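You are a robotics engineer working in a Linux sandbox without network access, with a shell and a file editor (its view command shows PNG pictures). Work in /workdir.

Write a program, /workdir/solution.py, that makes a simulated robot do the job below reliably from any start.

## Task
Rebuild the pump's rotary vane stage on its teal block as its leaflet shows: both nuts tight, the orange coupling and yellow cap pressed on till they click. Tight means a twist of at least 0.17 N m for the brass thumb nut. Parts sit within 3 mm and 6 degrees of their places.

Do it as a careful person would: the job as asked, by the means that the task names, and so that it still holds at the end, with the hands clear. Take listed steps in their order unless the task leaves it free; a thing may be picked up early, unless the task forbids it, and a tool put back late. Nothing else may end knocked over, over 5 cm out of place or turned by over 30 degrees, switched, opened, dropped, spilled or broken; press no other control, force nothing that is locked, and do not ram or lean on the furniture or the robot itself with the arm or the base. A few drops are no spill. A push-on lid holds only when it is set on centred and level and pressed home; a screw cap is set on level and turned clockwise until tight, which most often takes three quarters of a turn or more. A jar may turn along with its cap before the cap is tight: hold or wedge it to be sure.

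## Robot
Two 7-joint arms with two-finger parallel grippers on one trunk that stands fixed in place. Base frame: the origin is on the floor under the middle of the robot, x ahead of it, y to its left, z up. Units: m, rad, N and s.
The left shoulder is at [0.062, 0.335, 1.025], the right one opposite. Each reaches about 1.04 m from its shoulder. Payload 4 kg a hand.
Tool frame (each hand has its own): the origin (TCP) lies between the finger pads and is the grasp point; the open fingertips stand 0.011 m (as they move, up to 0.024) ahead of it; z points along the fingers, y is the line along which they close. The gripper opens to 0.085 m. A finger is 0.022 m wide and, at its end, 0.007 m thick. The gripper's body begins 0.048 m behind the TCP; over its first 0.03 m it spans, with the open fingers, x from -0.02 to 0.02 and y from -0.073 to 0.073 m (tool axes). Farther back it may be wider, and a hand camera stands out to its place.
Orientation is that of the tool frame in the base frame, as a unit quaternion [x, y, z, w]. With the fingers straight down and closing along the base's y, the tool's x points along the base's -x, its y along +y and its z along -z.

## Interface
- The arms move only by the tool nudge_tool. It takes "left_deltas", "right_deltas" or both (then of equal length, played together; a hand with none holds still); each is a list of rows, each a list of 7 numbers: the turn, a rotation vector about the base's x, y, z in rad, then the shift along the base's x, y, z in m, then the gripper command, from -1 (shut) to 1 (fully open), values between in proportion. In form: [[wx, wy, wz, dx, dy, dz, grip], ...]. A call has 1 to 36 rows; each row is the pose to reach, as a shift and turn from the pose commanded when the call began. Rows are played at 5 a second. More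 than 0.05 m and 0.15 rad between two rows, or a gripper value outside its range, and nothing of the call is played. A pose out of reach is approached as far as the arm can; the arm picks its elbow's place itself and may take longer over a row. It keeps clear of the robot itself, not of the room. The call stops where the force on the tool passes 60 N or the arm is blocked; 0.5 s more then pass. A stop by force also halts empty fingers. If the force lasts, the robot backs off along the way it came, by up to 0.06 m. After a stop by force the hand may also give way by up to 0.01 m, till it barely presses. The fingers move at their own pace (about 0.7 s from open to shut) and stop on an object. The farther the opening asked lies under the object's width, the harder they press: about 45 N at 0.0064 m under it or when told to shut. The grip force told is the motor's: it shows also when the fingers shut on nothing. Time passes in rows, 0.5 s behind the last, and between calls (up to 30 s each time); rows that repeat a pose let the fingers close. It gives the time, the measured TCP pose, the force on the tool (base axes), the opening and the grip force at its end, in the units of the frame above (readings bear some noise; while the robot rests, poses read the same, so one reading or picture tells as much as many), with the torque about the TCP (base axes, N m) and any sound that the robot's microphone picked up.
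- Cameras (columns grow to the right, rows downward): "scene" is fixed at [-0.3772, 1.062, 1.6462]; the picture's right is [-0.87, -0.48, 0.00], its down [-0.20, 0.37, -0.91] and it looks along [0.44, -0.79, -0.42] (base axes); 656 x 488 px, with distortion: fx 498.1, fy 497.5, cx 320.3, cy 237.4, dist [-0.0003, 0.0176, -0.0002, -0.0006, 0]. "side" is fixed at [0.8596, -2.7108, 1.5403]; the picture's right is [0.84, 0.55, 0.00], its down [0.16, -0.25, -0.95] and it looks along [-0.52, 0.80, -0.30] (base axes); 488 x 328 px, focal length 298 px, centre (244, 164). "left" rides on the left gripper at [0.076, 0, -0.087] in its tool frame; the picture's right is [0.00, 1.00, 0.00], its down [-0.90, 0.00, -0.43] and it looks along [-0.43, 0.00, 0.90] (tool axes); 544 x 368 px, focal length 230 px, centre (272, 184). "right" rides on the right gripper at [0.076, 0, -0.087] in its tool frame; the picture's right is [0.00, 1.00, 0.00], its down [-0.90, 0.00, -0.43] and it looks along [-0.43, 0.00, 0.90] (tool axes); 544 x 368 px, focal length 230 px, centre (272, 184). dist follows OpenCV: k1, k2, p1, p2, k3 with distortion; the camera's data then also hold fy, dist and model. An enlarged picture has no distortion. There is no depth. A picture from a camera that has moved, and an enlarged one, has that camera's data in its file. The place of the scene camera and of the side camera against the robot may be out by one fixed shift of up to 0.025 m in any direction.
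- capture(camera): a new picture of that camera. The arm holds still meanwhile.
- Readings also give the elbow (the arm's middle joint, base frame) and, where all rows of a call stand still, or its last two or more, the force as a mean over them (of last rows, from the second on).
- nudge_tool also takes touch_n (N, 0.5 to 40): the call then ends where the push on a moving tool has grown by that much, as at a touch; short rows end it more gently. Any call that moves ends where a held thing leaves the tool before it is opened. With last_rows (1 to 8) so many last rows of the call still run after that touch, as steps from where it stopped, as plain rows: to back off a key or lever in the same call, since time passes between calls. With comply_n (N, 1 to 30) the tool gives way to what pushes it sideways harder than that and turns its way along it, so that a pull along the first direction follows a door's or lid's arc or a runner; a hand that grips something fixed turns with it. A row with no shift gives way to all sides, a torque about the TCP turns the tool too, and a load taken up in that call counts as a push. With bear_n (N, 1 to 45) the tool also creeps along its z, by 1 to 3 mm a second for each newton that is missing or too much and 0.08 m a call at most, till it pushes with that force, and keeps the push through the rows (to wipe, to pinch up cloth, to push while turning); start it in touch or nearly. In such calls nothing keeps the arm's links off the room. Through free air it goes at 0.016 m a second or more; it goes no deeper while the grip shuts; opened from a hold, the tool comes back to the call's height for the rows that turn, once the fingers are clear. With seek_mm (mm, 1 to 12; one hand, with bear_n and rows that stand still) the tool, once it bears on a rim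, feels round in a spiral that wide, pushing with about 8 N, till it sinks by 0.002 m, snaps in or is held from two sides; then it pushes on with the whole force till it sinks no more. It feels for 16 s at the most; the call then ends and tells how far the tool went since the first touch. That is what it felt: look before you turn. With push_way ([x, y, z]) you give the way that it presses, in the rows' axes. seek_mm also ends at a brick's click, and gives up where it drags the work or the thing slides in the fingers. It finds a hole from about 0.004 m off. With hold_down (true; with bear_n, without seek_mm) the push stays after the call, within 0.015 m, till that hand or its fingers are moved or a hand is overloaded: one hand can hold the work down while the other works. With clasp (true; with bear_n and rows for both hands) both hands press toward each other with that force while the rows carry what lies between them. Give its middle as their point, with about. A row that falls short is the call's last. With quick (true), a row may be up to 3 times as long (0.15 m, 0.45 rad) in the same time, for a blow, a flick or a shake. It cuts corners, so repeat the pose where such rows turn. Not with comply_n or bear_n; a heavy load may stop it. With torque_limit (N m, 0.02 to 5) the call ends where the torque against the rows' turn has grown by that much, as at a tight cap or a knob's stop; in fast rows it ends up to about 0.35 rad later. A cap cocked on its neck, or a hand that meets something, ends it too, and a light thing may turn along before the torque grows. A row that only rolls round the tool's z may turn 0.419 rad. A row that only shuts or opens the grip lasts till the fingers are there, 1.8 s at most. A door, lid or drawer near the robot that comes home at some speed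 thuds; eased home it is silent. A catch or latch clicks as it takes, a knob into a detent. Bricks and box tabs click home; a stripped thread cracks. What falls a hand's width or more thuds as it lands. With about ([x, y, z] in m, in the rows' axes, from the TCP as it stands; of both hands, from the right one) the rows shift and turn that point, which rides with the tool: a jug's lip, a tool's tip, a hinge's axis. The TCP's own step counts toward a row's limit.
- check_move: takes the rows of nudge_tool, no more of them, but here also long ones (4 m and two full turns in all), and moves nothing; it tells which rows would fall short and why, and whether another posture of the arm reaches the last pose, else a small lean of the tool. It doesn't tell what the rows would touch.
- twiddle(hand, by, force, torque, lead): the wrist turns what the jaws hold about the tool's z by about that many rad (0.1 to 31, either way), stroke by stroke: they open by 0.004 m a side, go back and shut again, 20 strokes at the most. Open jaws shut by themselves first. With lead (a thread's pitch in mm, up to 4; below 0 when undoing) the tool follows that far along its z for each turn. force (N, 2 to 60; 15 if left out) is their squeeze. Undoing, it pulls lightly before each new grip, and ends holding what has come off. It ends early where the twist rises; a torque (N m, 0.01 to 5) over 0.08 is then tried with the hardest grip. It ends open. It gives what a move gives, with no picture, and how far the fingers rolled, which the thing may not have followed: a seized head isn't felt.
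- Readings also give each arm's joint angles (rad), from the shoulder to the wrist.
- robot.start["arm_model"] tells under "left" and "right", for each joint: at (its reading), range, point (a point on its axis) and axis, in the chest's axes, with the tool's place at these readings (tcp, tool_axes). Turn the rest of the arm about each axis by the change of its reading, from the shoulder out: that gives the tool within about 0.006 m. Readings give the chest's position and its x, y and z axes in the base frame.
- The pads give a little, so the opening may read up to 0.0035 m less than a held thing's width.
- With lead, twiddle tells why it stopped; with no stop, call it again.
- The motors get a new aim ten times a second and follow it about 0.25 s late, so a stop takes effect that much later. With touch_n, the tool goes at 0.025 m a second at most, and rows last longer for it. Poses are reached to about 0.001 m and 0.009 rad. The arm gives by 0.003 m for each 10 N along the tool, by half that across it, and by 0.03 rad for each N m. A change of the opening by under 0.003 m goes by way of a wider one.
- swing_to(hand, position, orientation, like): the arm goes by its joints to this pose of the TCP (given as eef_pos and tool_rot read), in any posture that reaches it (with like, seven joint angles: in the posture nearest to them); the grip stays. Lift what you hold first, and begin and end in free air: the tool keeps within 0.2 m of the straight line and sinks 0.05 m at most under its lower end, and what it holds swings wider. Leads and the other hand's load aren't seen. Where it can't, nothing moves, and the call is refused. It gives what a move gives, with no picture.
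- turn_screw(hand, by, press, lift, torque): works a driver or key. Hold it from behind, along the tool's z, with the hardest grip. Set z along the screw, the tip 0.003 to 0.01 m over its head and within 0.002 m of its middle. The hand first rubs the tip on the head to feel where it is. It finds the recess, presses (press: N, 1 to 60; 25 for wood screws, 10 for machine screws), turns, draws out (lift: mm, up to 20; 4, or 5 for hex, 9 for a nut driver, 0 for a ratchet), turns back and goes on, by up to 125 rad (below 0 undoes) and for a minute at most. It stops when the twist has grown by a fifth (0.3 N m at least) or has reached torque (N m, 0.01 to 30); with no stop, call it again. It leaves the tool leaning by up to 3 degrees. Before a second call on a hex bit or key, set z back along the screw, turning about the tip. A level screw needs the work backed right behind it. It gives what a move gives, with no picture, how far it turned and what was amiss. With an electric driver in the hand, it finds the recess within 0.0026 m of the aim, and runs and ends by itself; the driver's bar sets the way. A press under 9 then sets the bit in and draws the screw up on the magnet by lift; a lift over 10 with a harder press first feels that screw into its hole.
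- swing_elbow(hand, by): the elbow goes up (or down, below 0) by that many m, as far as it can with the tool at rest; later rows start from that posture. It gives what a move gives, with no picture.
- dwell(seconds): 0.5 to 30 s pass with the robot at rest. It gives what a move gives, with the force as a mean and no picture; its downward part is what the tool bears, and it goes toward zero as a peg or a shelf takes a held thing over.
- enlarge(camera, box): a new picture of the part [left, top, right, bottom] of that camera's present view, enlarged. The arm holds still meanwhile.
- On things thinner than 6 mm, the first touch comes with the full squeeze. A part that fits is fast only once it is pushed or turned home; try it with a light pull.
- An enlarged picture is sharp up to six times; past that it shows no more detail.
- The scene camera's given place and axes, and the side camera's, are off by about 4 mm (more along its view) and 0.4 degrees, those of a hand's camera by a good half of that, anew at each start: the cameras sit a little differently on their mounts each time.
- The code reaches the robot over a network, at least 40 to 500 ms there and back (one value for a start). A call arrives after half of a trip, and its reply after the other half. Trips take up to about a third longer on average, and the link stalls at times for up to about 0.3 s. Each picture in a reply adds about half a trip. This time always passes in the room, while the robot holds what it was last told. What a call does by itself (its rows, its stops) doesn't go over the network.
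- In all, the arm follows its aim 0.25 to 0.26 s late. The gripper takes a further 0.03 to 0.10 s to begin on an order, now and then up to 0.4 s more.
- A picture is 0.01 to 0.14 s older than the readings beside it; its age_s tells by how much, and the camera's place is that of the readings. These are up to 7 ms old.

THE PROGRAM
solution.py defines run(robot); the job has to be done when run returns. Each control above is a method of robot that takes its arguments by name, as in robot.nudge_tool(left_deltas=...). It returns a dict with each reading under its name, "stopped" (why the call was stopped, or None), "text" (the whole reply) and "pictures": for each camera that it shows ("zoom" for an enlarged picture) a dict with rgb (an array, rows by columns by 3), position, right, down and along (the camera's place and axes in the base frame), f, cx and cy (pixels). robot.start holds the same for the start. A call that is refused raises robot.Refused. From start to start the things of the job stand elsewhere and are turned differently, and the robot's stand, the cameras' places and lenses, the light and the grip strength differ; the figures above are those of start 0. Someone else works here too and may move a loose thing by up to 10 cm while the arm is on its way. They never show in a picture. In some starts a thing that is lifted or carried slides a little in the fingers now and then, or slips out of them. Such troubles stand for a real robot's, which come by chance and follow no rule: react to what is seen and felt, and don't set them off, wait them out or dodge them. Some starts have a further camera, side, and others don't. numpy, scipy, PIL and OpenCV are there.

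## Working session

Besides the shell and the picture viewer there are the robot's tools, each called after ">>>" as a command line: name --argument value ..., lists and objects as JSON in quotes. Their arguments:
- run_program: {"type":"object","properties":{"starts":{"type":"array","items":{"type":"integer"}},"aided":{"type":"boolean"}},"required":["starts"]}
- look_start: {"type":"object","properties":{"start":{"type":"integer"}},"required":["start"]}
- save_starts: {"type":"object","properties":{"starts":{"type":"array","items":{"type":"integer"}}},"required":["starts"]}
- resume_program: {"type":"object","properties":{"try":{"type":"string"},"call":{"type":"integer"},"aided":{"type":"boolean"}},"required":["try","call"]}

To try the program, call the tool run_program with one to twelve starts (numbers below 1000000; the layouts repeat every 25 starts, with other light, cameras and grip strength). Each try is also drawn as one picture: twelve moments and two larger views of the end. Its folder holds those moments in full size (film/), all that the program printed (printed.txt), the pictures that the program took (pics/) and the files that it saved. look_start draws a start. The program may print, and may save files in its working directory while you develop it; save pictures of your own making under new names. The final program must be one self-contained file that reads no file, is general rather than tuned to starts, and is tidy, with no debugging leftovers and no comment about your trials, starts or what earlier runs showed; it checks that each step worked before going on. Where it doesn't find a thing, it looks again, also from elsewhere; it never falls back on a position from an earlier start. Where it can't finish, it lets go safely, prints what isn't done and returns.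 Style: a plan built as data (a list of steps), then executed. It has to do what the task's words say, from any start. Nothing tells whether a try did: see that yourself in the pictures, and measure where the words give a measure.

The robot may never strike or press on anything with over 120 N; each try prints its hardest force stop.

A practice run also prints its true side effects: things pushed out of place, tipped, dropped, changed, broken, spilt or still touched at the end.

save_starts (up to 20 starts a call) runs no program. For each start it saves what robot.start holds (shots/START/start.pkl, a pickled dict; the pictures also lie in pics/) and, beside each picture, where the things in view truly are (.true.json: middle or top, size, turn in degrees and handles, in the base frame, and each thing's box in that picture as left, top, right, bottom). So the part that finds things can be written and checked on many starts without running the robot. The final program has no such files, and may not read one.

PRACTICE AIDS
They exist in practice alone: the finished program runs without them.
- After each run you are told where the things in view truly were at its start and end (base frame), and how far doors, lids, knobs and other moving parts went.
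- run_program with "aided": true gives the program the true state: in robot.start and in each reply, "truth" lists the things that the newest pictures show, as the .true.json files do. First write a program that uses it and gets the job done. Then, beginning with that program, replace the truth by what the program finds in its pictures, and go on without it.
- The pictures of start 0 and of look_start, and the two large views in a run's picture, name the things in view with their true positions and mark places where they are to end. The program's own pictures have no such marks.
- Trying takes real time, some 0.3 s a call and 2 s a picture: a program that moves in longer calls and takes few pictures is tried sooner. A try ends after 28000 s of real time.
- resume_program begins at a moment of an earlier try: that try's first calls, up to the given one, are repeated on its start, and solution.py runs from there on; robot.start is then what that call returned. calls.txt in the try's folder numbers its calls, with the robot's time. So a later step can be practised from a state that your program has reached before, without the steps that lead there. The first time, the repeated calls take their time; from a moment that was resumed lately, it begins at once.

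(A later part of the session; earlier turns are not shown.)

>>> run_program --starts '[13,14,15,16,17,18,19,20,21,22]'

```text
start 13: the program ran to its end; ended at 1112 s after 536 calls; force stops 0; side effects: none; picture: runs/016_start13/film.png
truly, at the start (base frame, m): pump block middle [0.582, 0.205, 0.775], turned -93.0 degrees; pump stator middle [0.503, 0.397, 0.754], turned 109.0 degrees; slotted rotor middle [0.736, 0.135, 0.782], turned -46.0 degrees; stator cover middle [0.34, 0.226, 0.75], turned -16.0 degrees; inlet strainer middle [0.481, 0.076, 0.752], turned 29.0 degrees; exhaust poppet middle [0.629, 0.031, 0.757], turned -46.0 degrees; brass thumb nut middle [0.525, 0.047, 0.748], turned -92.0 degrees; brass thumb nut middle [0.817, 0.015, 0.748], turned 31.0 degrees; drive coupling middle [0.421, 0.278, 0.75], turned -146.0 degrees; exhaust cap middle [0.44, 0.112, 0.755], turned -117.0 degrees; rotary vane stage leaflet middle [0.752, 0.42, 0.873], turned -49.0 degrees; rotor stand middle [0.682, 0.083, 0.753], turned -46.0 degrees; funnel lid middle [0.732, -0.173, 0.753], turned -45.0 degrees
truly, at the end (base frame, m): pump block middle [0.582, 0.205, 0.775], turned -93.0 degrees; pump stator middle [0.583, 0.205, 0.778], turned 87.0 degrees; slotted rotor middle [0.585, 0.205, 0.788], turned -91.0 degrees; stator cover middle [0.583, 0.205, 0.802], turned -93.0 degrees; inlet strainer middle [0.587, 0.296, 0.76], turned -154.0 degrees; brass thumb nut middle [0.58, 0.157, 0.808], turned -89.0 degrees; brass thumb nut middle [0.585, 0.253, 0.808], turned 51.0 degrees; drive coupling middle [0.584, 0.205, 0.824], turned -21.0 degrees; exhaust cap middle [0.578, 0.115, 0.779], turned -105.0 degrees; door lever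 middle [0.538, 0.907, 1.021], turned to -0.0 degrees (shut 0.0, open 40.0)
truly, parts that move: door lever turns from 0 (shut) to 40 (open) degrees: -0 at the start, -0 to -0 on the way, -0 at the end

start 14: the program ran to its end; ended at 677 s after 350 calls; force stops 0; side effects: none; picture: runs/016_start14/film.png
truly, at the start (base frame, m): pump block middle [0.59, -0.216, 0.775], turned 87.0 degrees; pump stator middle [0.633, -0.022, 0.754], turned -5.0 degrees; slotted rotor middle [0.659, -0.444, 0.782], turned -93.0 degrees; pump vane middle [0.561, -0.44, 0.771], turned -93.0 degrees; pump vane middle [0.608, -0.442, 0.771], turned -93.0 degrees; stator cover middle [0.406, -0.177, 0.75], turned 166.0 degrees; inlet strainer middle [0.34, -0.276, 0.752], turned -165.0 degrees; exhaust poppet middle [0.512, -0.437, 0.757], turned -93.0 degrees; brass thumb nut middle [0.49, -0.303, 0.748], turned 109.0 degrees; brass thumb nut middle [0.676, -0.215, 0.748], turned 27.0 degrees; drive coupling middle [0.424, -0.348, 0.75], turned -113.0 degrees; exhaust cap middle [0.663, -0.362, 0.755], turned -83.0 degrees; funnel cup middle [0.5, -0.535, 0.774], turned -90.0 degrees; rubber bung middle [0.47, -0.625, 0.751], turned -90.0 degrees; funnel lid middle [0.395, -0.59, 0.753], turned -90.0 degrees; side-arm flask middle [0.591, -0.603, 0.792], turned 60.0 degrees
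truly, at the end (base frame, m): pump block middle [0.59, -0.216, 0.775], turned 87.0 degrees; pump stator middle [0.59, -0.216, 0.778], turned 87.0 degrees; slotted rotor middle [0.588, -0.216, 0.788], turned -93.0 degrees; pump vane middle [0.589, -0.202, 0.777], turned 88.0 degrees; pump vane middle [0.587, -0.231, 0.777], turned -92.0 degrees; stator cover middle [0.59, -0.216, 0.802], turned 87.0 degrees; inlet strainer middle [0.34, -0.276, 0.752], turned -165.0 degrees; exhaust poppet middle [0.512, -0.437, 0.757], turned -93.0 degrees; brass thumb nut middle [0.53, -0.398, 0.752], turned 140.0 degrees; brass thumb nut middle [0.593, -0.168, 0.808], turned 13.0 degrees; drive coupling middle [0.424, -0.348, 0.75], turned -113.0 degrees; exhaust cap middle [0.663, -0.362, 0.755], turned -83.0 degrees; funnel lid middle [0.395, -0.59, 0.753], turned -90.0 degrees; funnel cup middle [0.5, -0.535, 0.774], turned -90.0 degrees; rubber bung middle [0.47, -0.625, 0.751], turned -90.0 degrees; side-arm flask middle [0.591, -0.603, 0.792], turned 60.0 degrees

start 15: the program ran to its end; ended at 784 s after 607 calls; force stops 0; side effects: none; picture: runs/016_start15/film.png
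truly, at the start (base frame, m): pump block middle [0.554, 0.109, 0.775], turned 20.0 degrees; pump stator middle [0.487, 0.262, 0.754], turned 64.0 degrees; slotted rotor middle [0.781, -0.04, 0.782], turned -42.0 degrees; pump vane middle [0.715, -0.114, 0.771], turned -42.0 degrees; pump vane middle [0.746, -0.079, 0.771], turned -42.0 degrees; stator cover middle [0.409, 0.011, 0.75], turned -42.0 degrees; inlet strainer middle [0.608, -0.252, 0.752], turned 24.0 degrees; exhaust poppet middle [0.683, -0.151, 0.757], turned -42.0 degrees; brass thumb nut middle [0.756, 0.02, 0.748], turned -61.0 degrees; brass thumb nut middle [0.408, 0.174, 0.748], turned 167.0 degrees; drive coupling middle [0.656, -0.065, 0.75], turned 13.0 degrees; exhaust cap middle [0.53, -0.102, 0.755], turned -26.0 degrees; funnel lid middle [0.732, -0.315, 0.753], turned -45.0 degrees; funnel cup middle [0.767, -0.202, 0.774], turned -45.0 degrees; rotor stand middle [0.732, -0.095, 0.753], turned -42.0 degrees; rubber bung middle [0.81, -0.286, 0.751], turned -45.0 degrees
truly, at the end (base frame, m): pump block middle [0.554, 0.109, 0.775], turned 20.0 degrees; pump stator middle [0.543, 0.183, 0.769], turned 11.0 degrees; slotted rotor middle [0.781, -0.04, 0.782], turned -42.0 degrees; pump vane middle [0.715, -0.114, 0.771], turned -42.0 degrees; pump vane middle [0.746, -0.079, 0.771], turned -42.0 degrees; stator cover middle [0.409, 0.011, 0.75], turned -42.0 degrees; inlet strainer middle [0.608, -0.252, 0.752], turned 24.0 degrees; exhaust poppet middle [0.683, -0.151, 0.757], turned -42.0 degrees; brass thumb nut middle [0.756, 0.02, 0.748], turned -61.0 degrees; brass thumb nut middle [0.408, 0.174, 0.748], turned 167.0 degrees; drive coupling middle [0.656, -0.065, 0.75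], turned 13.0 degrees; exhaust cap middle [0.53, -0.102, 0.755], turned -26.0 degrees; door lever middle [0.538, 0.766, 1.021], turned to -0.0 degrees (shut 0.0, open 40.0)
truly, parts that move: door lever turns from 0 (shut) to 40 (open) degrees: -0 at the start, -0 to -0 on the way, -0 at the end; door turns from 0 (shut) to 100 (open) degrees: 0 at the start, 0 to 0 on the way, 0 at the end

start 16: the program ran to its end; ended at 1351 s after 694 calls; force stops 0; side effects: none; picture: runs/016_start16/film.png
truly, at the start (base frame, m): pump block middle [0.508, 0.212, 0.775], turned 145.0 degrees; pump stator middle [0.613, 0.287, 0.754], turned 133.0 degrees; slotted rotor middle [0.766, 0.061, 0.782], turned -53.0 degrees; pump vane middle [0.687, 0.001, 0.771], turned -53.0 degrees; pump vane middle [0.725, 0.029, 0.771], turned -53.0 degrees; stator cover middle [0.348, 0.148, 0.75], turned -54.0 degrees; inlet strainer middle [0.523, -0.032, 0.752], turned 137.0 degrees; exhaust poppet middle [0.648, -0.028, 0.757], turned -53.0 degrees; brass thumb nut middle [0.491, 0.05, 0.748], turned 22.0 degrees; brass thumb nut middle [0.332, 0.289, 0.748], turned -28.0 degrees; drive coupling middle [0.435, 0.027, 0.75], turned -55.0 degrees; exhaust cap middle [0.705, 0.209, 0.755], turned -88.0 degrees; rotary vane stage leaflet middle [0.772, 0.425, 0.873], turned -43.0 degrees; rotor stand middle [0.707, 0.016, 0.753], turned -53.0 degrees; funnel lid middle [0.732, -0.173, 0.753], turned -45.0 degrees; funnel cup middle [0.767, -0.06, 0.774], turned -45.0 degrees
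truly, at the end (base frame, m): pump block middle [0.508, 0.212, 0.775], turned 145.0 degrees; pump stator middle [0.508, 0.212, 0.778], turned 145.0 degrees; stator cover middle [0.508, 0.212, 0.802], turned 145.0 degrees; exhaust poppet middle [0.435, 0.264, 0.776], turned -118.0 degrees; brass thumb nut middle [0.469, 0.239, 0.808], turned -36.0 degrees; drive coupling middle [0.506, 0.21, 0.824], turned 45.0 degrees; exhaust cap middle [0.434, 0.264, 0.779], turned -93.0 degrees; door lever middle [0.538, 0.907, 1.021], turned to -0.0 degrees (shut 0.0, open 40.0)
truly, parts that move: door lever turns from 0 (shut) to 40 (open) degrees: -0 at the start, -0 to -0 on the way, -0 at the end

start 17: the program ran to its end; ended at 1067 s after 473 calls; force stops 0; side effects: none; picture: runs/016_start17/film.png
truly, at the start (base frame, m): pump block middle [0.497, -0.254, 0.775], turned -97.0 degrees; pump stator middle [0.615, -0.228, 0.754], turned 99.0 degrees; slotted rotor middle [0.63, -0.453, 0.782], turned -74.0 degrees; pump vane middle [0.534, -0.48, 0.771], turned -74.0 degrees; pump vane middle [0.58, -0.467, 0.771], turned -74.0 degrees; stator cover middle [0.572, -0.06, 0.75], turned -151.0 degrees; inlet strainer middle [0.371, -0.459, 0.752], turned -66.0 degrees; exhaust poppet middle [0.487, -0.493, 0.757], turned -74.0 degrees; brass thumb nut middle [0.369, -0.124, 0.748], turned 159.0 degrees; brass thumb nut middle [0.276, -0.266, 0.748], turned -111.0 degrees; drive coupling middle [0.279, -0.49, 0.75], turned -134.0 degrees; exhaust cap middle [0.371, -0.208, 0.755], turned -101.0 degrees; funnel lid middle [0.345, -0.64, 0.753], turned -90.0 degrees; rubber bung middle [0.42, -0.675, 0.751], turned -90.0 degrees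; funnel cup middle [0.45, -0.585, 0.774], turned -90.0 degrees
truly, at the end (base frame, m): pump block middle [0.497, -0.254, 0.775], turned -97.0 degrees; pump stator middle [0.498, -0.255, 0.778], turned 82.0 degrees; slotted rotor middle [0.5, -0.254, 0.788], turned -100.0 degrees; stator cover middle [0.497, -0.254, 0.802], turned -97.0 degrees; inlet strainer middle [0.371, -0.459, 0.752], turned -66.0 degrees; exhaust poppet middle [0.487, -0.493, 0.757], turned -75.0 degrees; brass thumb nut middle [0.491, -0.302, 0.808], turned 34.0 degrees; brass thumb nut middle [0.504, -0.207, 0.808], turned -180.0 degrees; drive coupling middle [0.279, -0.49, 0.75], turned -137.0 degrees; exhaust cap middle [0.371, -0.208, 0.755], turned -101.0 degrees; funnel cup middle [0.45, -0.585, 0.774], turned -90.0 degrees; funnel lid middle [0.345, -0.64, 0.753], turned -90.0 degrees; rotor stand middle [0.558, -0.473, 0.753], turned -74.0 degrees; rubber bung middle [0.42, -0.675, 0.751], turned -90.0 degrees; side-arm flask middle [0.541, -0.653, 0.792], turned 60.0 degrees; flask weight ring middle [0.47, -0.79, 0.753], turned -90.0 degrees

start 18: the program crashed; ended at 100 s after 80 calls; force stops 0; side effects: none; picture: runs/016_start18/film.png
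truly, at the start (base frame, m): pump block middle [0.627, 0.162, 0.775], turned -141.0 degrees; pump stator middle [0.513, 0.262, 0.754], turned 154.0 degrees; slotted rotor middle [0.752, 0.134, 0.782], turned -47.0 degrees; pump vane middle [0.68, 0.067, 0.771], turned -47.0 degrees; pump vane middle [0.714, 0.099, 0.771], turned -47.0 degrees; stator cover middle [0.36, 0.178, 0.75], turned -53.0 degrees; inlet strainer middle [0.545, -0.031, 0.752], turned 28.0 degrees; exhaust poppet middle [0.644, 0.034, 0.757], turned -47.0 degrees; brass thumb nut middle [0.434, 0.055, 0.748], turned 162.0 degrees; brass thumb nut middle [0.567, 0.324, 0.748], turned -171.0 degrees; drive coupling middle [0.83, 0.056, 0.75], turned 136.0 degrees; exhaust cap middle [0.68, -0.101, 0.755], turned -104.0 degrees; rotary vane stage leaflet middle [0.75, 0.416, 0.873], turned -43.0 degrees; funnel lid middle [0.732, -0.173, 0.753], turned -45.0 degrees; funnel cup middle [0.767, -0.06, 0.774], turned -45.0 degrees; rubber bung middle [0.81, -0.145, 0.751], turned -45.0 degrees
truly, at the end (base frame, m): pump block middle [0.627, 0.162, 0.775], turned -141.0 degrees; pump stator middle [0.584, 0.202, 0.768], turned -153.0 degrees; slotted rotor middle [0.752, 0.134, 0.782], turned -47.0 degrees; pump vane middle [0.68, 0.067, 0.771], turned -47.0 degrees; pump vane middle [0.714, 0.099, 0.771], turned -47.0 degrees; stator cover middle [0.36, 0.178, 0.75], turned -53.0 degrees; inlet strainer middle [0.545, -0.031, 0.752], turned 28.0 degrees; exhaust poppet middle [0.644, 0.034, 0.757], turned -47.0 degrees; brass thumb nut middle [0.434, 0.055, 0.748], turned 162.0 degrees; brass thumb nut middle [0.567, 0.324, 0.748], turned -171.0 degrees; drive coupling middle [0.83,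 0.056, 0.75], turned 136.0 degrees; exhaust cap middle [0.68, -0.101, 0.755], turned -104.0 degrees; rotor stand middle [0.698, 0.084, 0.753], turned -47.0 degrees; rotary vane stage leaflet middle [0.75, 0.416, 0.873], turned -43.0 degrees; funnel cup middle [0.767, -0.06, 0.774], turned -45.0 degrees; side-arm flask middle [0.88, -0.043, 0.792], turned 105.0 degrees
solution.py:356: RuntimeWarning: invalid value encountered in sqrt
  return np.sqrt(0.05715 ** 2 - (width / 2 - 0.0053) ** 2) - 0.0328
Traceback (most recent call last):
  File "solution.py", line 1851, in run
    try: _run(robot)
         ~~~~^^^^^^^
  File "solution.py", line 1749, in run
    fitter.perform(remaining[0])
    ~~~~~~~~~~~~~~^^^^^^^^^^^^^^
  File "solution.py", line 1702, in perform
    arm = self.fetch(step)
  File "solution.py", line 1582, in fetch
    arm, grasp, goes_in = self.next_move(step, thing)
                          ~~~~~~~~~~~~~~^^^^^^^^^^^^^
  File "solution.py", line 1573, in next_move
    choice = self.choose(thing, grasps, goals, short)
  File "solution.py", line 1808, in g
    try: r=f(*a,**k)
           ~^^^^^^^^
  File "solution.py", line 1362, in choose
    room = min(gap(tool, grasp.width + SPARE_TO_TAKE), gap(tool, grasp.width)) + MM
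               ~~~^^^^^^^^^^^^^^^^^^^^^^^^^^^^^^^^^^^
  File "solution.py", line 1207, in gap
    pieces = hand_pieces(round(opening / MM))
  File "solution.py", line 371, in hand_pieces
    return [Convex(np.array(corners) * MM) for corners in pieces]
            ~~~~~~^^^^^^^^^^^^^^^^^^^^^^^^
  File "solution.py", line 122, in __init__
    self.planes = np.unique(ConvexHull(self.corners).equations.round(7), axis=0)
                            ~~~~~~~~~~^^^^^^^^^^^^^^
  File "scipy/spatial/_qhull.pyx", line 2492, in scipy.spatial._qhull.ConvexHull.__init__
  File "scipy/spatial/_qhull.pyx", line 284, in scipy.spatial._qhull._Qhull.__init__
ValueError: Points cannot contain NaN

start 19: the program ran to its end; ended at 677 s after 517 calls; force stops 0; side effects: none; picture: runs/016_start19/film.png
truly, at the start (base frame, m): pump block middle [0.475, -0.258, 0.775], turned -93.0 degrees; pump stator middle [0.511, -0.049, 0.754], turned -92.0 degrees; slotted rotor middle [0.523, -0.462, 0.782], turned -94.0 degrees; pump vane middle [0.424, -0.456, 0.771], turned -94.0 degrees; pump vane middle [0.471, -0.458, 0.771], turned -94.0 degrees; stator cover middle [0.358, -0.082, 0.75], turned -104.0 degrees; inlet strainer middle [0.361, 0.023, 0.752], turned 75.0 degrees; exhaust poppet middle [0.375, -0.452, 0.757], turned -94.0 degrees; brass thumb nut middle [0.339, -0.195, 0.748], turned -27.0 degrees; brass thumb nut middle [0.617, -0.345, 0.748], turned 155.0 degrees; drive coupling middle [0.597, -0.111, 0.75], turned -25.0 degrees; exhaust cap middle [0.349, -0.324, 0.755], turned -97.0 degrees; funnel cup middle [0.45, -0.535, 0.774], turned -90.0 degrees; side-arm flask middle [0.541, -0.603, 0.792], turned 60.0 degrees; rotor stand middle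 [0.449, -0.457, 0.753], turned -94.0 degrees; rubber bung middle [0.42, -0.625, 0.751], turned -90.0 degrees
truly, at the end (base frame, m): pump block middle [0.475, -0.258, 0.775], turned -93.0 degrees; pump stator middle [0.49, -0.033, 0.769], turned -67.0 degrees; slotted rotor middle [0.523, -0.462, 0.782], turned -94.0 degrees; pump vane middle [0.424, -0.456, 0.771], turned -94.0 degrees; pump vane middle [0.471, -0.458, 0.771], turned -94.0 degrees; stator cover middle [0.358, -0.082, 0.75], turned -104.0 degrees; inlet strainer middle [0.361, 0.023, 0.752], turned 75.0 degrees; exhaust poppet middle [0.375, -0.452, 0.757], turned -94.0 degrees; brass thumb nut middle [0.339, -0.195, 0.748], turned -27.0 degrees; brass thumb nut middle [0.617, -0.345, 0.748], turned 155.0 degrees; drive coupling middle [0.597, -0.111, 0.75], turned -25.0 degrees; exhaust cap middle [0.349, -0.324, 0.755], turned -97.0 degrees; funnel cup middle [0.45, -0.535, 0.774], turned -90.0 degrees; funnel lid middle [0.345, -0.59, 0.753], turned -90.0 degrees; rubber bung middle [0.42, -0.625, 0.751], turned -90.0 degrees; rotor stand middle [0.449, -0.457, 0.753], turned -94.0 degrees

start 20: the program ran to its end; ended at 1450 s after 677 calls; force stops 0; side effects: none; picture: runs/016_start20/film.png
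truly, at the start (base frame, m): pump block middle [0.578, 0.095, 0.775], turned -43.0 degrees; pump stator middle [0.524, 0.31, 0.754], turned -27.0 degrees; slotted rotor middle [0.766, 0.018, 0.782], turned -36.0 degrees; pump vane middle [0.708, -0.063, 0.771], turned -36.0 degrees; pump vane middle [0.736, -0.024, 0.771], turned -36.0 degrees; stator cover middle [0.329, 0.109, 0.75], turned -12.0 degrees; inlet strainer middle [0.6, 0.219, 0.752], turned -63.0 degrees; exhaust poppet middle [0.679, -0.102, 0.757], turned -36.0 degrees; brass thumb nut middle [0.476, 0.007, 0.748], turned 4.0 degrees; brass thumb nut middle [0.551, 0.009, 0.748], turned 152.0 degrees; drive coupling middle [0.67, 0.199, 0.75], turned 101.0 degrees; exhaust cap middle [0.42, 0.06, 0.755], turned -122.0 degrees; rotary vane stage leaflet middle [0.798, 0.316, 0.873], turned -48.0 degrees; funnel lid middle [0.732, -0.244, 0.753], turned -45.0 degrees; rotor stand middle [0.723, -0.042, 0.753], turned -36.0 degrees; funnel cup middle [0.767, -0.131, 0.774], turned -45.0 degrees
truly, at the end (base frame, m): pump block middle [0.578, 0.095, 0.775], turned -43.0 degrees; pump stator middle [0.578, 0.095, 0.778], turned -43.0 degrees; stator cover middle [0.578, 0.095, 0.802], turned -43.0 degrees; inlet strainer middle [0.511, 0.156, 0.76], turned -118.0 degrees; exhaust poppet middle [0.644, 0.034, 0.776], turned -26.0 degrees; brass thumb nut middle [0.543, 0.128, 0.808], turned -1.0 degrees; brass thumb nut middle [0.613, 0.062, 0.808], turned -172.0 degrees; drive coupling middle [0.579, 0.097, 0.823], turned 75.0 degrees; exhaust cap middle [0.643, 0.033, 0.779], turned -180.0 degrees; door lever middle [0.538, 0.837, 1.021], turned to -0.0 degrees (shut 0.0, open 40.0)
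truly, parts that move: door lever turns from 0 (shut) to 40 (open) degrees: -0 at the start, -0 to -0 on the way, -0 at the end

start 21: the program ran to its end; ended at 1378 s after 522 calls; force stops 0; side effects: none; picture: runs/016_start21/film.png
truly, at the start (base frame, m): pump block middle [0.619, -0.027, 0.775], turned -70.0 degrees; pump stator middle [0.421, -0.038, 0.754], turned 133.0 degrees; slotted rotor middle [0.765, -0.144, 0.782], turned -42.0 degrees; pump vane middle [0.698, -0.217, 0.771], turned -42.0 degrees; pump vane middle [0.73, -0.182, 0.771], turned -42.0 degrees; stator cover middle [0.473, 0.09, 0.75], turned -119.0 degrees; inlet strainer middle [0.573, 0.245, 0.752], turned 133.0 degrees; exhaust poppet middle [0.665, -0.253, 0.757], turned -42.0 degrees; brass thumb nut middle [0.512, -0.188, 0.748], turned -98.0 degrees; brass thumb nut middle [0.367, 0.098, 0.748], turned 72.0 degrees; drive coupling middle [0.675, 0.084, 0.75], turned 73.0 degrees; exhaust cap middle [0.761, 0.007, 0.755], turned 26.0 degrees; rotor stand middle [0.715, -0.198, 0.753], turned -42.0 degrees; funnel cup middle [0.803, -0.237, 0.774], turned -45.0 degrees; funnel lid middle [0.767, -0.35, 0.753], turned -45.0 degrees; rubber bung middle [0.845, -0.322, 0.751], turned -45.0 degrees
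truly, at the end (base frame, m): 
truly, parts that move: door lever turns from 0 (shut) to 40 (open) degrees: -0 at the start, -0 to -0 on the way, -0 at the end; door turns from 0 (shut) to 100 (open) degrees: 0 at the start, 0 to 0 on the way, 0 at the end

start 22: the program ran to its end; ended at 1084 s after 482 calls; force stops 0; side effects: none; picture: runs/016_start22/film.png
truly, at the start (base frame, m): pump block middle [0.644, -0.01, 0.775], turned -44.0 degrees; pump stator middle [0.642, 0.186, 0.754], turned -47.0 degrees; slotted rotor middle [0.848, -0.079, 0.782], turned -55.0 degrees; pump vane middle [0.767, -0.136, 0.771], turned -55.0 degrees; pump vane middle [0.805, -0.109, 0.771], turned -55.0 degrees; stator cover middle [0.417, 0.017, 0.75], turned -110.0 degrees; inlet strainer middle [0.496, 0.223, 0.752], turned 132.0 degrees; exhaust poppet middle [0.727, -0.164, 0.757], turned -55.0 degrees; brass thumb nut middle [0.497, 0.144, 0.748], turned 176.0 degrees; brass thumb nut middle [0.657, -0.187, 0.748], turned 121.0 degrees; drive coupling middle [0.631, -0.115, 0.75], turned -31.0 degrees; exhaust cap middle [0.489, -0.08, 0.755], turned 116.0 degrees; rotary vane stage leaflet middle [0.84, 0.285, 0.873], turned -43.0 degrees
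truly, at the end (base frame, m): pump block middle [0.644, -0.01, 0.775], turned -44.0 degrees; pump stator middle [0.645, -0.009, 0.778], turned -44.0 degrees; stator cover middle [0.644, -0.01, 0.802], turned -44.0 degrees; inlet strainer middle [0.579, 0.053, 0.76], turned 118.0 degrees; brass thumb nut middle [0.61, 0.024, 0.808], turned -178.0 degrees; brass thumb nut middle [0.679, -0.043, 0.808], turned 173.0 degrees; drive coupling middle [0.646, -0.008, 0.824], turned 31.0 degrees; exhaust cap middle [0.709, -0.072, 0.779], turned -3.0 degrees
```

```bash
cd /workdir && ls && ls runs 2>/dev/null | tail -20; wc -l src/*.py; cat dev/s.sh dev/v.sh dev/w.sh dev/build.sh
```

```text
dev
dev.txt
old
pics
runs
shots
snaps.pkl
solution.py
src
start0
015_start10
015_start11
015_start12
015_start2
015_start4
015_start5
015_start6
015_start7
015_start8
015_start9
016_start13
016_start14
016_start15
016_start16
016_start17
016_start18
016_start19
016_start20
016_start21
016_start22
   79 src/10_frames.py
  125 src/20_shape.py
  168 src/25_parts.py
  320 src/30_vision.py
  224 src/40_arm.py
  320 src/50_bench.py
  475 src/60_fitter.py
   45 src/70_plan.py
 1756 total
#!/bin/bash
# summary of a run number
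for d in $(ls -d /workdir/runs/$1_* | sort -t t -k3 -n); do echo "== $(basename $d) done $(grep -c Done: $d/dev.txt) snaps $(grep -c 'snap' $d/dev.txt) tight $(grep -c 'torque asked' $d/dev.txt) twiddles $(grep -c 'twiddle' $d/dev.txt) seeks $(grep -c 'nudge_tool 10 ' $d/dev.txt) $(tail -1 $d/dev.txt | cut -c1-25)"; grep -v "  fit \|judge\|feel\|HOLD True\|CHOOSE\|TAKEN\|CAL \|CALL\|INSPECT\|Done:\|END" $d/dev.txt | sed 's/  */ /g; s/\[ /[/g; s/ \]/]/g'| cut -c1-150; done
#!/bin/bash
# brief log
grep -v "  fit \|judge\|feel\|HOLD\|CHOOSE\|TAKEN\|CAL \|CALL\|INSPECT" /workdir/runs/$1/dev.txt | cut -c1-${2:-170}
#!/bin/bash
# w.sh run from to [width]
awk -v a=$2 -v b=$3 '{n=substr($1,2)+0} n>=a && n<=b' /workdir/runs/$1/dev.txt | sed 's/  */ /g; s/\[ /[/g; s/ \]/]/g' | cut -c1-${4:-150}
#!/bin/bash
# build.sh [RUNFOLDER CALL]
cd /workdir; cat src/*.py dev/rec.py dev/hooks.py > solution.py
[ -n "$1" ] && echo "_REPLAY=('/workdir/runs/$1',$2)" >> solution.py
python -m pyflakes solution.py 2>/dev/null; python -c "import runpy; runpy.run_path('solution.py')"; date
```

```bash
cd /workdir && cat src/10_frames.py src/20_shape.py src/25_parts.py
```

```text
"""Rebuilds the pump's rotary vane stage on its block.

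PLAN, at the end of this file, lists the leaflet's steps; run() carries them out. Things are
found by fitting their known shapes to the edges in the hand cameras' pictures. Poses are
4 x 4 matrices in the base frame; lengths are in metres unless they are marked as mm.
"""
from collections import Counter
from contextlib import suppress
from dataclasses import dataclass
from functools import cached_property, lru_cache, partial
from itertools import chain, islice, product
from typing import Callable

import cv2
import numpy as np
from scipy.optimize import least_squares
from scipy.spatial import ConvexHull, cKDTree
from scipy.spatial.transform import Rotation

MM = 0.001
DEG = np.pi / 180
UP = np.array([0.0, 0.0, 1.0])


class Trouble(Exception):
    """Something did not go as it should; the message says what was seen or felt."""


# ---------------------------------------------------------------------------- frames

def frame(shift=(0, 0, 0), turn=(0, 0, 0)):
    pose = np.eye(4)
    pose[:3, :3] = cv2.Rodrigues(np.array(turn, float))[0]
    pose[:3, 3] = shift
    return pose


def yawed(angle, shift=(0, 0, 0)):
    return frame(shift, (0, 0, angle))


def raised(pose, height):
    return frame(UP * height) @ pose


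def inverse(pose):
    back = np.eye(4)
    back[:3, :3] = pose[:3, :3].T
    back[:3, 3] = -pose[:3, :3].T @ pose[:3, 3]
    return back


def carry(pose, points):
    return np.asarray(points, float) @ pose[:3, :3].T + pose[:3, 3]


def turn_between(start, goal):
    return Rotation.from_matrix(goal[:3, :3] @ start[:3, :3].T).as_rotvec()


def bearing(vector):
    return np.arctan2(vector[1], vector[0])


def tilt_of(pose):
    return np.arccos(np.clip(pose[2, 2], -1, 1))


def wrap(angle, period=2 * np.pi):
    return (angle + period / 2) % period - period / 2


def length(vectors):
    return np.linalg.norm(vectors, axis=-1)


def unit(vectors):
    return vectors / np.maximum(length(vectors), 1e-12)[..., None]


# ---------------------------------------------------------------------------- shapes (in mm)

def circle(radius, x=0.0, y=0.0, corners=64):
    angles = (np.arange(corners) + 0.5) * 2 * np.pi / corners
    return np.column_stack([x + radius * np.cos(angles), y + radius * np.sin(angles)])


def hull(*outlines):
    points = np.vstack(outlines)
    return points[ConvexHull(points).vertices]


def oblong(long, wide, radius, x=0.0, y=0.0):
    return hull(*[circle(radius, x + i * (long / 2 - radius), y + j * (wide / 2 - radius), 24)
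                  for i in (-1, 1) for j in (-1, 1)])


def loop(outline, z, inset=0.0):
    """The outline, drawn in by inset and lifted to z, as points in metres."""
    along = unit(np.roll(outline, -1, 0) - outline)
    along = unit(along + np.roll(along, 1, 0))
    inward = np.column_stack([-along[:, 1], along[:, 0]])
    return np.column_stack([outline + inset * inward, np.full(len(outline), z)]) * MM


def spaced(points, spacing):
    """Evenly spaced points round a closed loop, and the loop's direction at each."""
    closed = np.vstack([points, points[:1]])
    way = np.r_[0, np.cumsum(length(np.diff(closed, axis=0)))]
    count = int(max(24, min(way[-1] / spacing, 140)))
    at = (np.arange(count) + 0.5) * way[-1] / count
    ahead, behind = (np.column_stack([np.interp(at + d, way, c) for c in closed.T])
                     for d in (0.2 * MM, -0.2 * MM))
    return (ahead + behind) / 2, unit(ahead - behind)


class Convex:
    """The convex hull of some points, as the planes that bound it."""

    def __init__(self, corners):
        self.corners = np.asarray(corners, float)
        self.planes = np.unique(ConvexHull(self.corners).equations.round(7), axis=0)

    def outside(self, points):
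        return (points @ self.planes[:, :3].T + self.planes[:, 3]).max(-1)

    def hides(self, points, eye, margin=-0.08 * MM):
        near = points @ self.planes[:, :3].T + self.planes[:, 3] - margin
        slope = (eye - points) @ self.planes[:, :3].T
        cross = -near / np.where(abs(slope) < 1e-12, 1e-12, slope)
        enter = np.where(slope < 0, cross, 0).max(1)
        leave = np.where(slope >= 0, cross, 1).min(1)
        return np.maximum(enter, 0) < np.minimum(leave, 1)


class Prism(Convex):
    """An upright convex piece of a thing; bevel is the (width, height) of its top edge."""

    def __init__(self, outline, foot, top, bevel=None, drawn=True):
        shoulder = top - (bevel[1] if bevel else 0)
        self.wall = loop(outline, foot), loop(outline, shoulder)
        self.rims = [*self.wall] + ([loop(outline, top, bevel[0])] if bevel else [])
        self.drawn = drawn
        few = cv2.approxPolyDP(outline.astype(np.float32), 0.07, True)[:, 0]
        keep = cKDTree(outline).query(few)[1]
        super().__init__(np.vstack([rim[keep] for rim in self.rims]))

    def cloud(self):
        """Points all over the wall."""
        height = self.rims[-1][0, 2] - self.rims[0][0, 2]
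        levels = np.linspace(0, height, 2 + int(height / 0.01))
        return (spaced(self.rims[0], 2 * MM)[0][::2, None] + levels[:, None] * UP).reshape(-1, 3)

    def flanks(self, eye, spacing):
        """Points on the two upright lines that bound the wall as seen from eye."""
        foot, top = self.wall
        facing = np.cross(np.roll(foot, -1, 0) - foot, eye - foot)[:, 2] < 0
        ends = np.flatnonzero(facing != np.roll(facing, 1))
        rise = np.arange(spacing / 2, top[0, 2] - foot[0, 2], spacing)
        return (foot[ends, None] + rise[:, None] * UP).reshape(-1, 3)


class Shape:
    """A thing as convex pieces and as marks (outline, z, +1 if facing up else -1) on them.

    bore is the radius of an opening along its axis through which other things can be seen.
    """

    def __init__(self, pieces, marks=(), spacing=1.0, bore=0.0):
        self.pieces, self.spacing, self.bore = pieces, spacing * MM, bore * MM
        lines = [(rim, 0) for piece in pieces if piece.drawn for rim in piece.rims]
        lines += [(loop(outline, z), facing) for outline, z, facing in marks]
        samples = [spaced(points, self.spacing) for points, _ in lines]
        self.points = np.vstack([points for points, _ in samples])
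        self.along = np.vstack([along for _, along in samples])
        self.facing = np.concatenate([np.full(len(s[0]), f) for s, (_, f) in zip(samples, lines)])
        self.corners = np.vstack([piece.corners for piece in pieces])
        low, high = self.corners.min(0), self.corners.max(0)
        self.middle, self.size = (low + high) / 2, high - low
        self.radius = length(self.corners - self.middle).max()
        self.cloud = np.vstack([piece.cloud() for piece in pieces])

    def hides(self, points, eye, margin=-0.08 * MM):
        hidden = np.zeros(len(points), bool)
        near = length(np.cross(self.middle - eye, unit(points - eye))) < self.radius + margin + MM
        if self.bore:
            shares = np.clip((np.array([[0], [self.size[2]]]) - points[:, 2]) / (eye - points)[:, 2], 0, 1)
            near &= (length(points[:, :2] + shares[..., None] * (eye - points)[:, :2]) > self.bore).any(0)
        if near.any():
            hidden[near] = np.any([piece.hides(points[near], eye, margin) for piece in self.pieces], axis=0)
        return hidden

    def outside(self, points):
        return np.min([piece.outside(points) for piece in self.pieces], axis=0)

    def edges(self, eye):
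        """The points and directions of the edges that show from eye (in the thing's frame)."""
        shown = self.facing * (eye[2] - self.points[:, 2]) >= 0
        flanks = np.vstack([piece.flanks(eye, self.spacing) for piece in self.pieces if piece.drawn])
        points = np.vstack([self.points[shown], flanks])
        along = np.vstack([self.along[shown], np.tile(UP, (len(flanks), 1))])
        clear = ~self.hides(points, eye)
        return points[clear], along[clear]


# ---------------------------------------------------------------------------- the kit (in mm)

STUD, PORT, SHAFT = 48.0, 90.0, 2.6     # studs and ports along the block, the shaft across it
FLANGE = hull(circle(29), circle(11, STUD), circle(11, -STUD))
BOSS = np.array([PORT, 0, 33]) * MM     # the brass port, which looks much like a nut
ARC = np.linspace(np.arcsin(3 / 19.85), np.pi - np.arcsin(3 / 19.85), 28)
CHEEK = 19.85 * np.column_stack([np.cos(ARC), np.sin(ARC)])
UPRIGHT, ON_SIDE, ON_FACE, TOPPLING, ON_HEAD = (0, 0), (90, 0), (90, 90), (105, 0), (180, 0)

# The least and the most hue (degrees, from -30), saturation and brightness (the table's is 1).
COLOURS = {
    "teal": ((160, 0.15, 0.0), (215, 0.80, 9.0)),
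    "beige": ((20, 0.08, 0.9), (70, 0.42, 9.0)),
    "brown": ((-15, 0.33, 0.0), (30, 1.00, 1.3)),
    "brass": ((33, 0.25, 0.2), (66, 1.00, 9.0)),
    "orange": ((13, 0.45, 0.5), (35, 1.00, 9.0)),
    "yellow": ((36, 0.45, 0.6), (64, 1.00, 9.0)),
    "blue": ((212, 0.35, 0.1), (250, 1.00, 9.0)),
    "black": ((-30, 0.00, 0.0), (330, 0.60, 0.5)),
    "red": ((-25, 0.25, 0.3), (16, 1.00, 9.0)),
}


def through(outline, foot, top):
    return [(outline, foot, -1), (outline, top, 1)]


@dataclass(eq=False)
class Kind:
    name: str
    shape: Shape
    period: float           # the turn after which it looks the same again; 0 if it is round
    colour: str = ""
    dot: tuple = ()         # where its red dot is
    berths: tuple = ()      # where it may stand in the rotor stand
    falls: tuple = ()       # how else than upright it may lie: degrees of tilt and of spin about its axis
    width: float = 0.0      # across the place where it is gripped
    waists: tuple = ()      # where it can be pinched when it has fallen: heights above its foot, and widths
    floor: float = 0.0      # the height above its foot down to which the fingers may reach
    sided: bool = False     # the fingers must close along its own y
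    aside: float = 0.0      # how far along its own x the fingers stand off its middle
    hub: float = 0.0        # how far along its own y the place where it is gripped lies

    @property
    def landings(self):
        """The ways in which it may be put down, those nearest to upright first."""
        return UPRIGHT, *self.falls[:-1], *[TOPPLING] * (ON_HEAD in self.falls), *self.falls[-1:]

    def rest(self, fall=UPRIGHT):
        """Its pose when it lies so, with its middle over the origin."""
        pose = frame(turn=(0, fall[0] * DEG, 0)) @ yawed(fall[1] * DEG)
        return frame((*-carry(pose, self.shape.middle)[:2], -carry(pose, self.shape.corners)[:, 2].min())) @ pose


BLOCK = Kind("block", Shape(
    [Prism(oblong(224, 80, 10.6), 0, 24), Prism(circle(11, PORT), 24, 36.5, (0.5, 0.5))]
    + [Prism(circle(3, x), 24, 69, (1, 1.5)) for x in (-STUD, STUD)],
    [(circle(6.6, 0, SHAFT), 24, 1), (circle(11.8, -PORT), 24, 1),
     (circle(4.25, 0, -34.8), 24.2, 1), (circle(5.2, PORT), 36.5, 1)], 1.5),
    2 * np.pi, "teal", dot=(0, -34.8, 24.2))
STAND = Kind("rotor stand", Shape(
    [Prism(oblong(52, 200, 6.3), 0, 17.8)]
    + [Prism(oblong(19.6, 13, 0.5, 0, y), 17.8, 26, drawn=False) for y in (-23.5, 23.5)], (), 1.5),
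    np.pi, "beige")
STATOR = Kind("stator", Shape(
    [Prism(FLANGE, 0, 27.9)],
    through(circle(24.2), 0, 27.9) + through(circle(4.45, STUD), 0, 27.9)
    + through(circle(4.45, -STUD), 0, 27.9), bore=24.3),
    np.pi, width=58, waists=((14, 58),), floor=6, sided=True)
ROTOR = Kind("rotor", Shape(
    [Prism(CHEEK, 12.3, 39.1), Prism(-CHEEK, 12.3, 39.1), Prism(oblong(12.3, 7, 0.2), 12.3, 38.9),
     Prism(circle(5), 39, 72, (1.6, 1.6)), Prism(circle(5), 1, 12.3), Prism(circle(4), 0, 1)]),
    np.pi, berths=((0, 74, 6), (0, -74, 6)), falls=(ON_SIDE, ON_FACE),
    width=10, waists=((56, 10), (27, 39.7)), floor=46)
VANE = Kind("vane", Shape([Prism(oblong(13, 4.9, 0.6), 0, 26.9)], (), 0.5),
            np.pi, "brown", berths=((0, 23.5, 18), (0, -23.5, 18)), falls=(ON_FACE, ON_SIDE),
            width=5, waists=((19, 5), (13.5, 5)), floor=15.5, sided=True, aside=4.5)
COVER = Kind("cover", Shape(
    [Prism(FLANGE, 0, 7.8), Prism(circle(12.05, 0, SHAFT), 7.8, 19.9, (0.5, 0.5))],
    through(circle(5.55, 0, SHAFT), 0, 19.9) + through(circle(3.6, STUD), 0, 7.8)
    + through(circle(3.6, -STUD), 0, 7.8) + [(circle(4.05, 0, -19.9), 8, 1)]),
    2 * np.pi, dot=(0, -19.9, 8), width=24, floor=9.8, hub=SHAFT)
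NUT = Kind("thumb nut", Shape(
    [Prism(circle(12), 5.3, 16, (0.5, 0.5)), Prism(circle(7), 0, 5.3)], through(circle(3.87), 0, 16)),
    0, "brass", falls=(ON_SIDE, (47, 0), ON_HEAD), width=24, waists=((11, 24), (8, 24)), floor=5.5)
COUPLING = Kind("coupling", Shape([Prism(circle(13), 0, 20.1, (1.4, 1.3))], [(circle(6), 0, -1)]),
                0, "orange", falls=(ON_SIDE, ON_HEAD), width=26, waists=((10, 26),), floor=4)
STRAINER = Kind("strainer", Shape(
    [Prism(circle(14), 16.4, 25, (0.5, 0.5)), Prism(circle(10), 0, 16.4)], [(circle(9.5), 25, 1)]),
    0, "blue", falls=((76, 0), ON_HEAD), width=28, waists=((21, 28), (9, 20)), floor=17.5)
POPPET = Kind("poppet", Shape(
    [Prism(circle(7.45), 10.8, 20.9, (1.9, 1.8)), Prism(circle(3), 0, 10.8)], (), 0.6),
    0, "black", berths=((0, 74.4, 6.7), (0, -74.4, 6.7)), falls=(ON_SIDE, ON_HEAD),
    width=15, waists=((15.5, 15), (13, 15), (5, 6)), floor=12.3)
CAP = Kind("cap", Shape([Prism(circle(14.95), 0, 30.1, (2, 2))], [(circle(12), 0, -1)]),
           0, "yellow", falls=(ON_SIDE, ON_HEAD), width=30, waists=((15, 30),), floor=10)


@dataclass(eq=False)
class Thing:
    kind: Kind
    pose: np.ndarray = None     # None as long as it has to be looked for
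    fitted: bool = False
    last_seen: np.ndarray = None

    def lose(self):
        if self.pose is not None:
            self.last_seen, self.pose = self.middle, None

    def may_be_at(self, place):
        if self.pose is not None:
            return length((self.pose - place)[:2, 3]) < 0.004
        return self.last_seen is not None and length((self.last_seen - place[:3, 3])[:2]) < 0.05

    @property
    def middle(self):
        return carry(self.pose, self.kind.shape.middle)

    @property
    def corners(self):
        return carry(self.pose, self.kind.shape.corners)

    @property
    def cloud(self):
        return carry(self.pose, self.kind.shape.cloud)

    def outside(self, points):
        return self.kind.shape.outside(carry(inverse(self.pose), points))

    def hides(self, points, eye, margin=-0.08 * MM):
        back = inverse(self.pose)
        return self.kind.shape.hides(carry(back, points), carry(back, eye), margin)


class Gone(Trouble):
    """A thing is not as it was thought to be, and has to be looked for anew."""

    def __init__(self, thing, how):
        super().__init__(f"the {thing.kind.name} {how}")
        thing.lose()


# ---------------------------------------------------------------------------- the hand

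CAMERA = frame((0.076, 0, -0.087), (0, -25.5 * DEG, 0)) @ yawed(90 * DEG)
WIDEST = 0.085


def fingertip(width):
    """How far the fingertips stand ahead of the TCP at this opening."""
    return np.sqrt(0.05715 ** 2 - (width / 2 - 0.0053) ** 2) - 0.0328


@lru_cache(maxsize=None)
def hand_pieces(width_mm):
    """The fingers, their links, the body and the camera as convex pieces in the tool frame."""
    half, tip = width_mm / 2, fingertip(width_mm * MM) / MM
    sections = [
        (11, [(half, tip), (half + 7.5, tip), (half, tip - 38), (half + 7.5, tip - 38)]),
        (8, [(half + 7, tip - 2), (half + 14, tip - 14), (half + 7, tip - 40), (half + 20, tip - 40)]),
        (19.5, [(half + 1, tip - 42), (half + 14, tip - 39), (half + 32, tip - 53), (6, -84), (70, -82)])]
    pieces = [[(x, side * y, z) for x in (-depth, depth) for y, z in outline]
              for depth, outline in sections for side in (-1, 1)]
    pieces.append([(x, y, z) for x, y in circle(40, corners=8) for z in (-68, -300)])
    pieces.append(list(product((40, 95), (-25, 25), (-90, -125))))
    return [Convex(np.array(corners) * MM) for corners in pieces]
```

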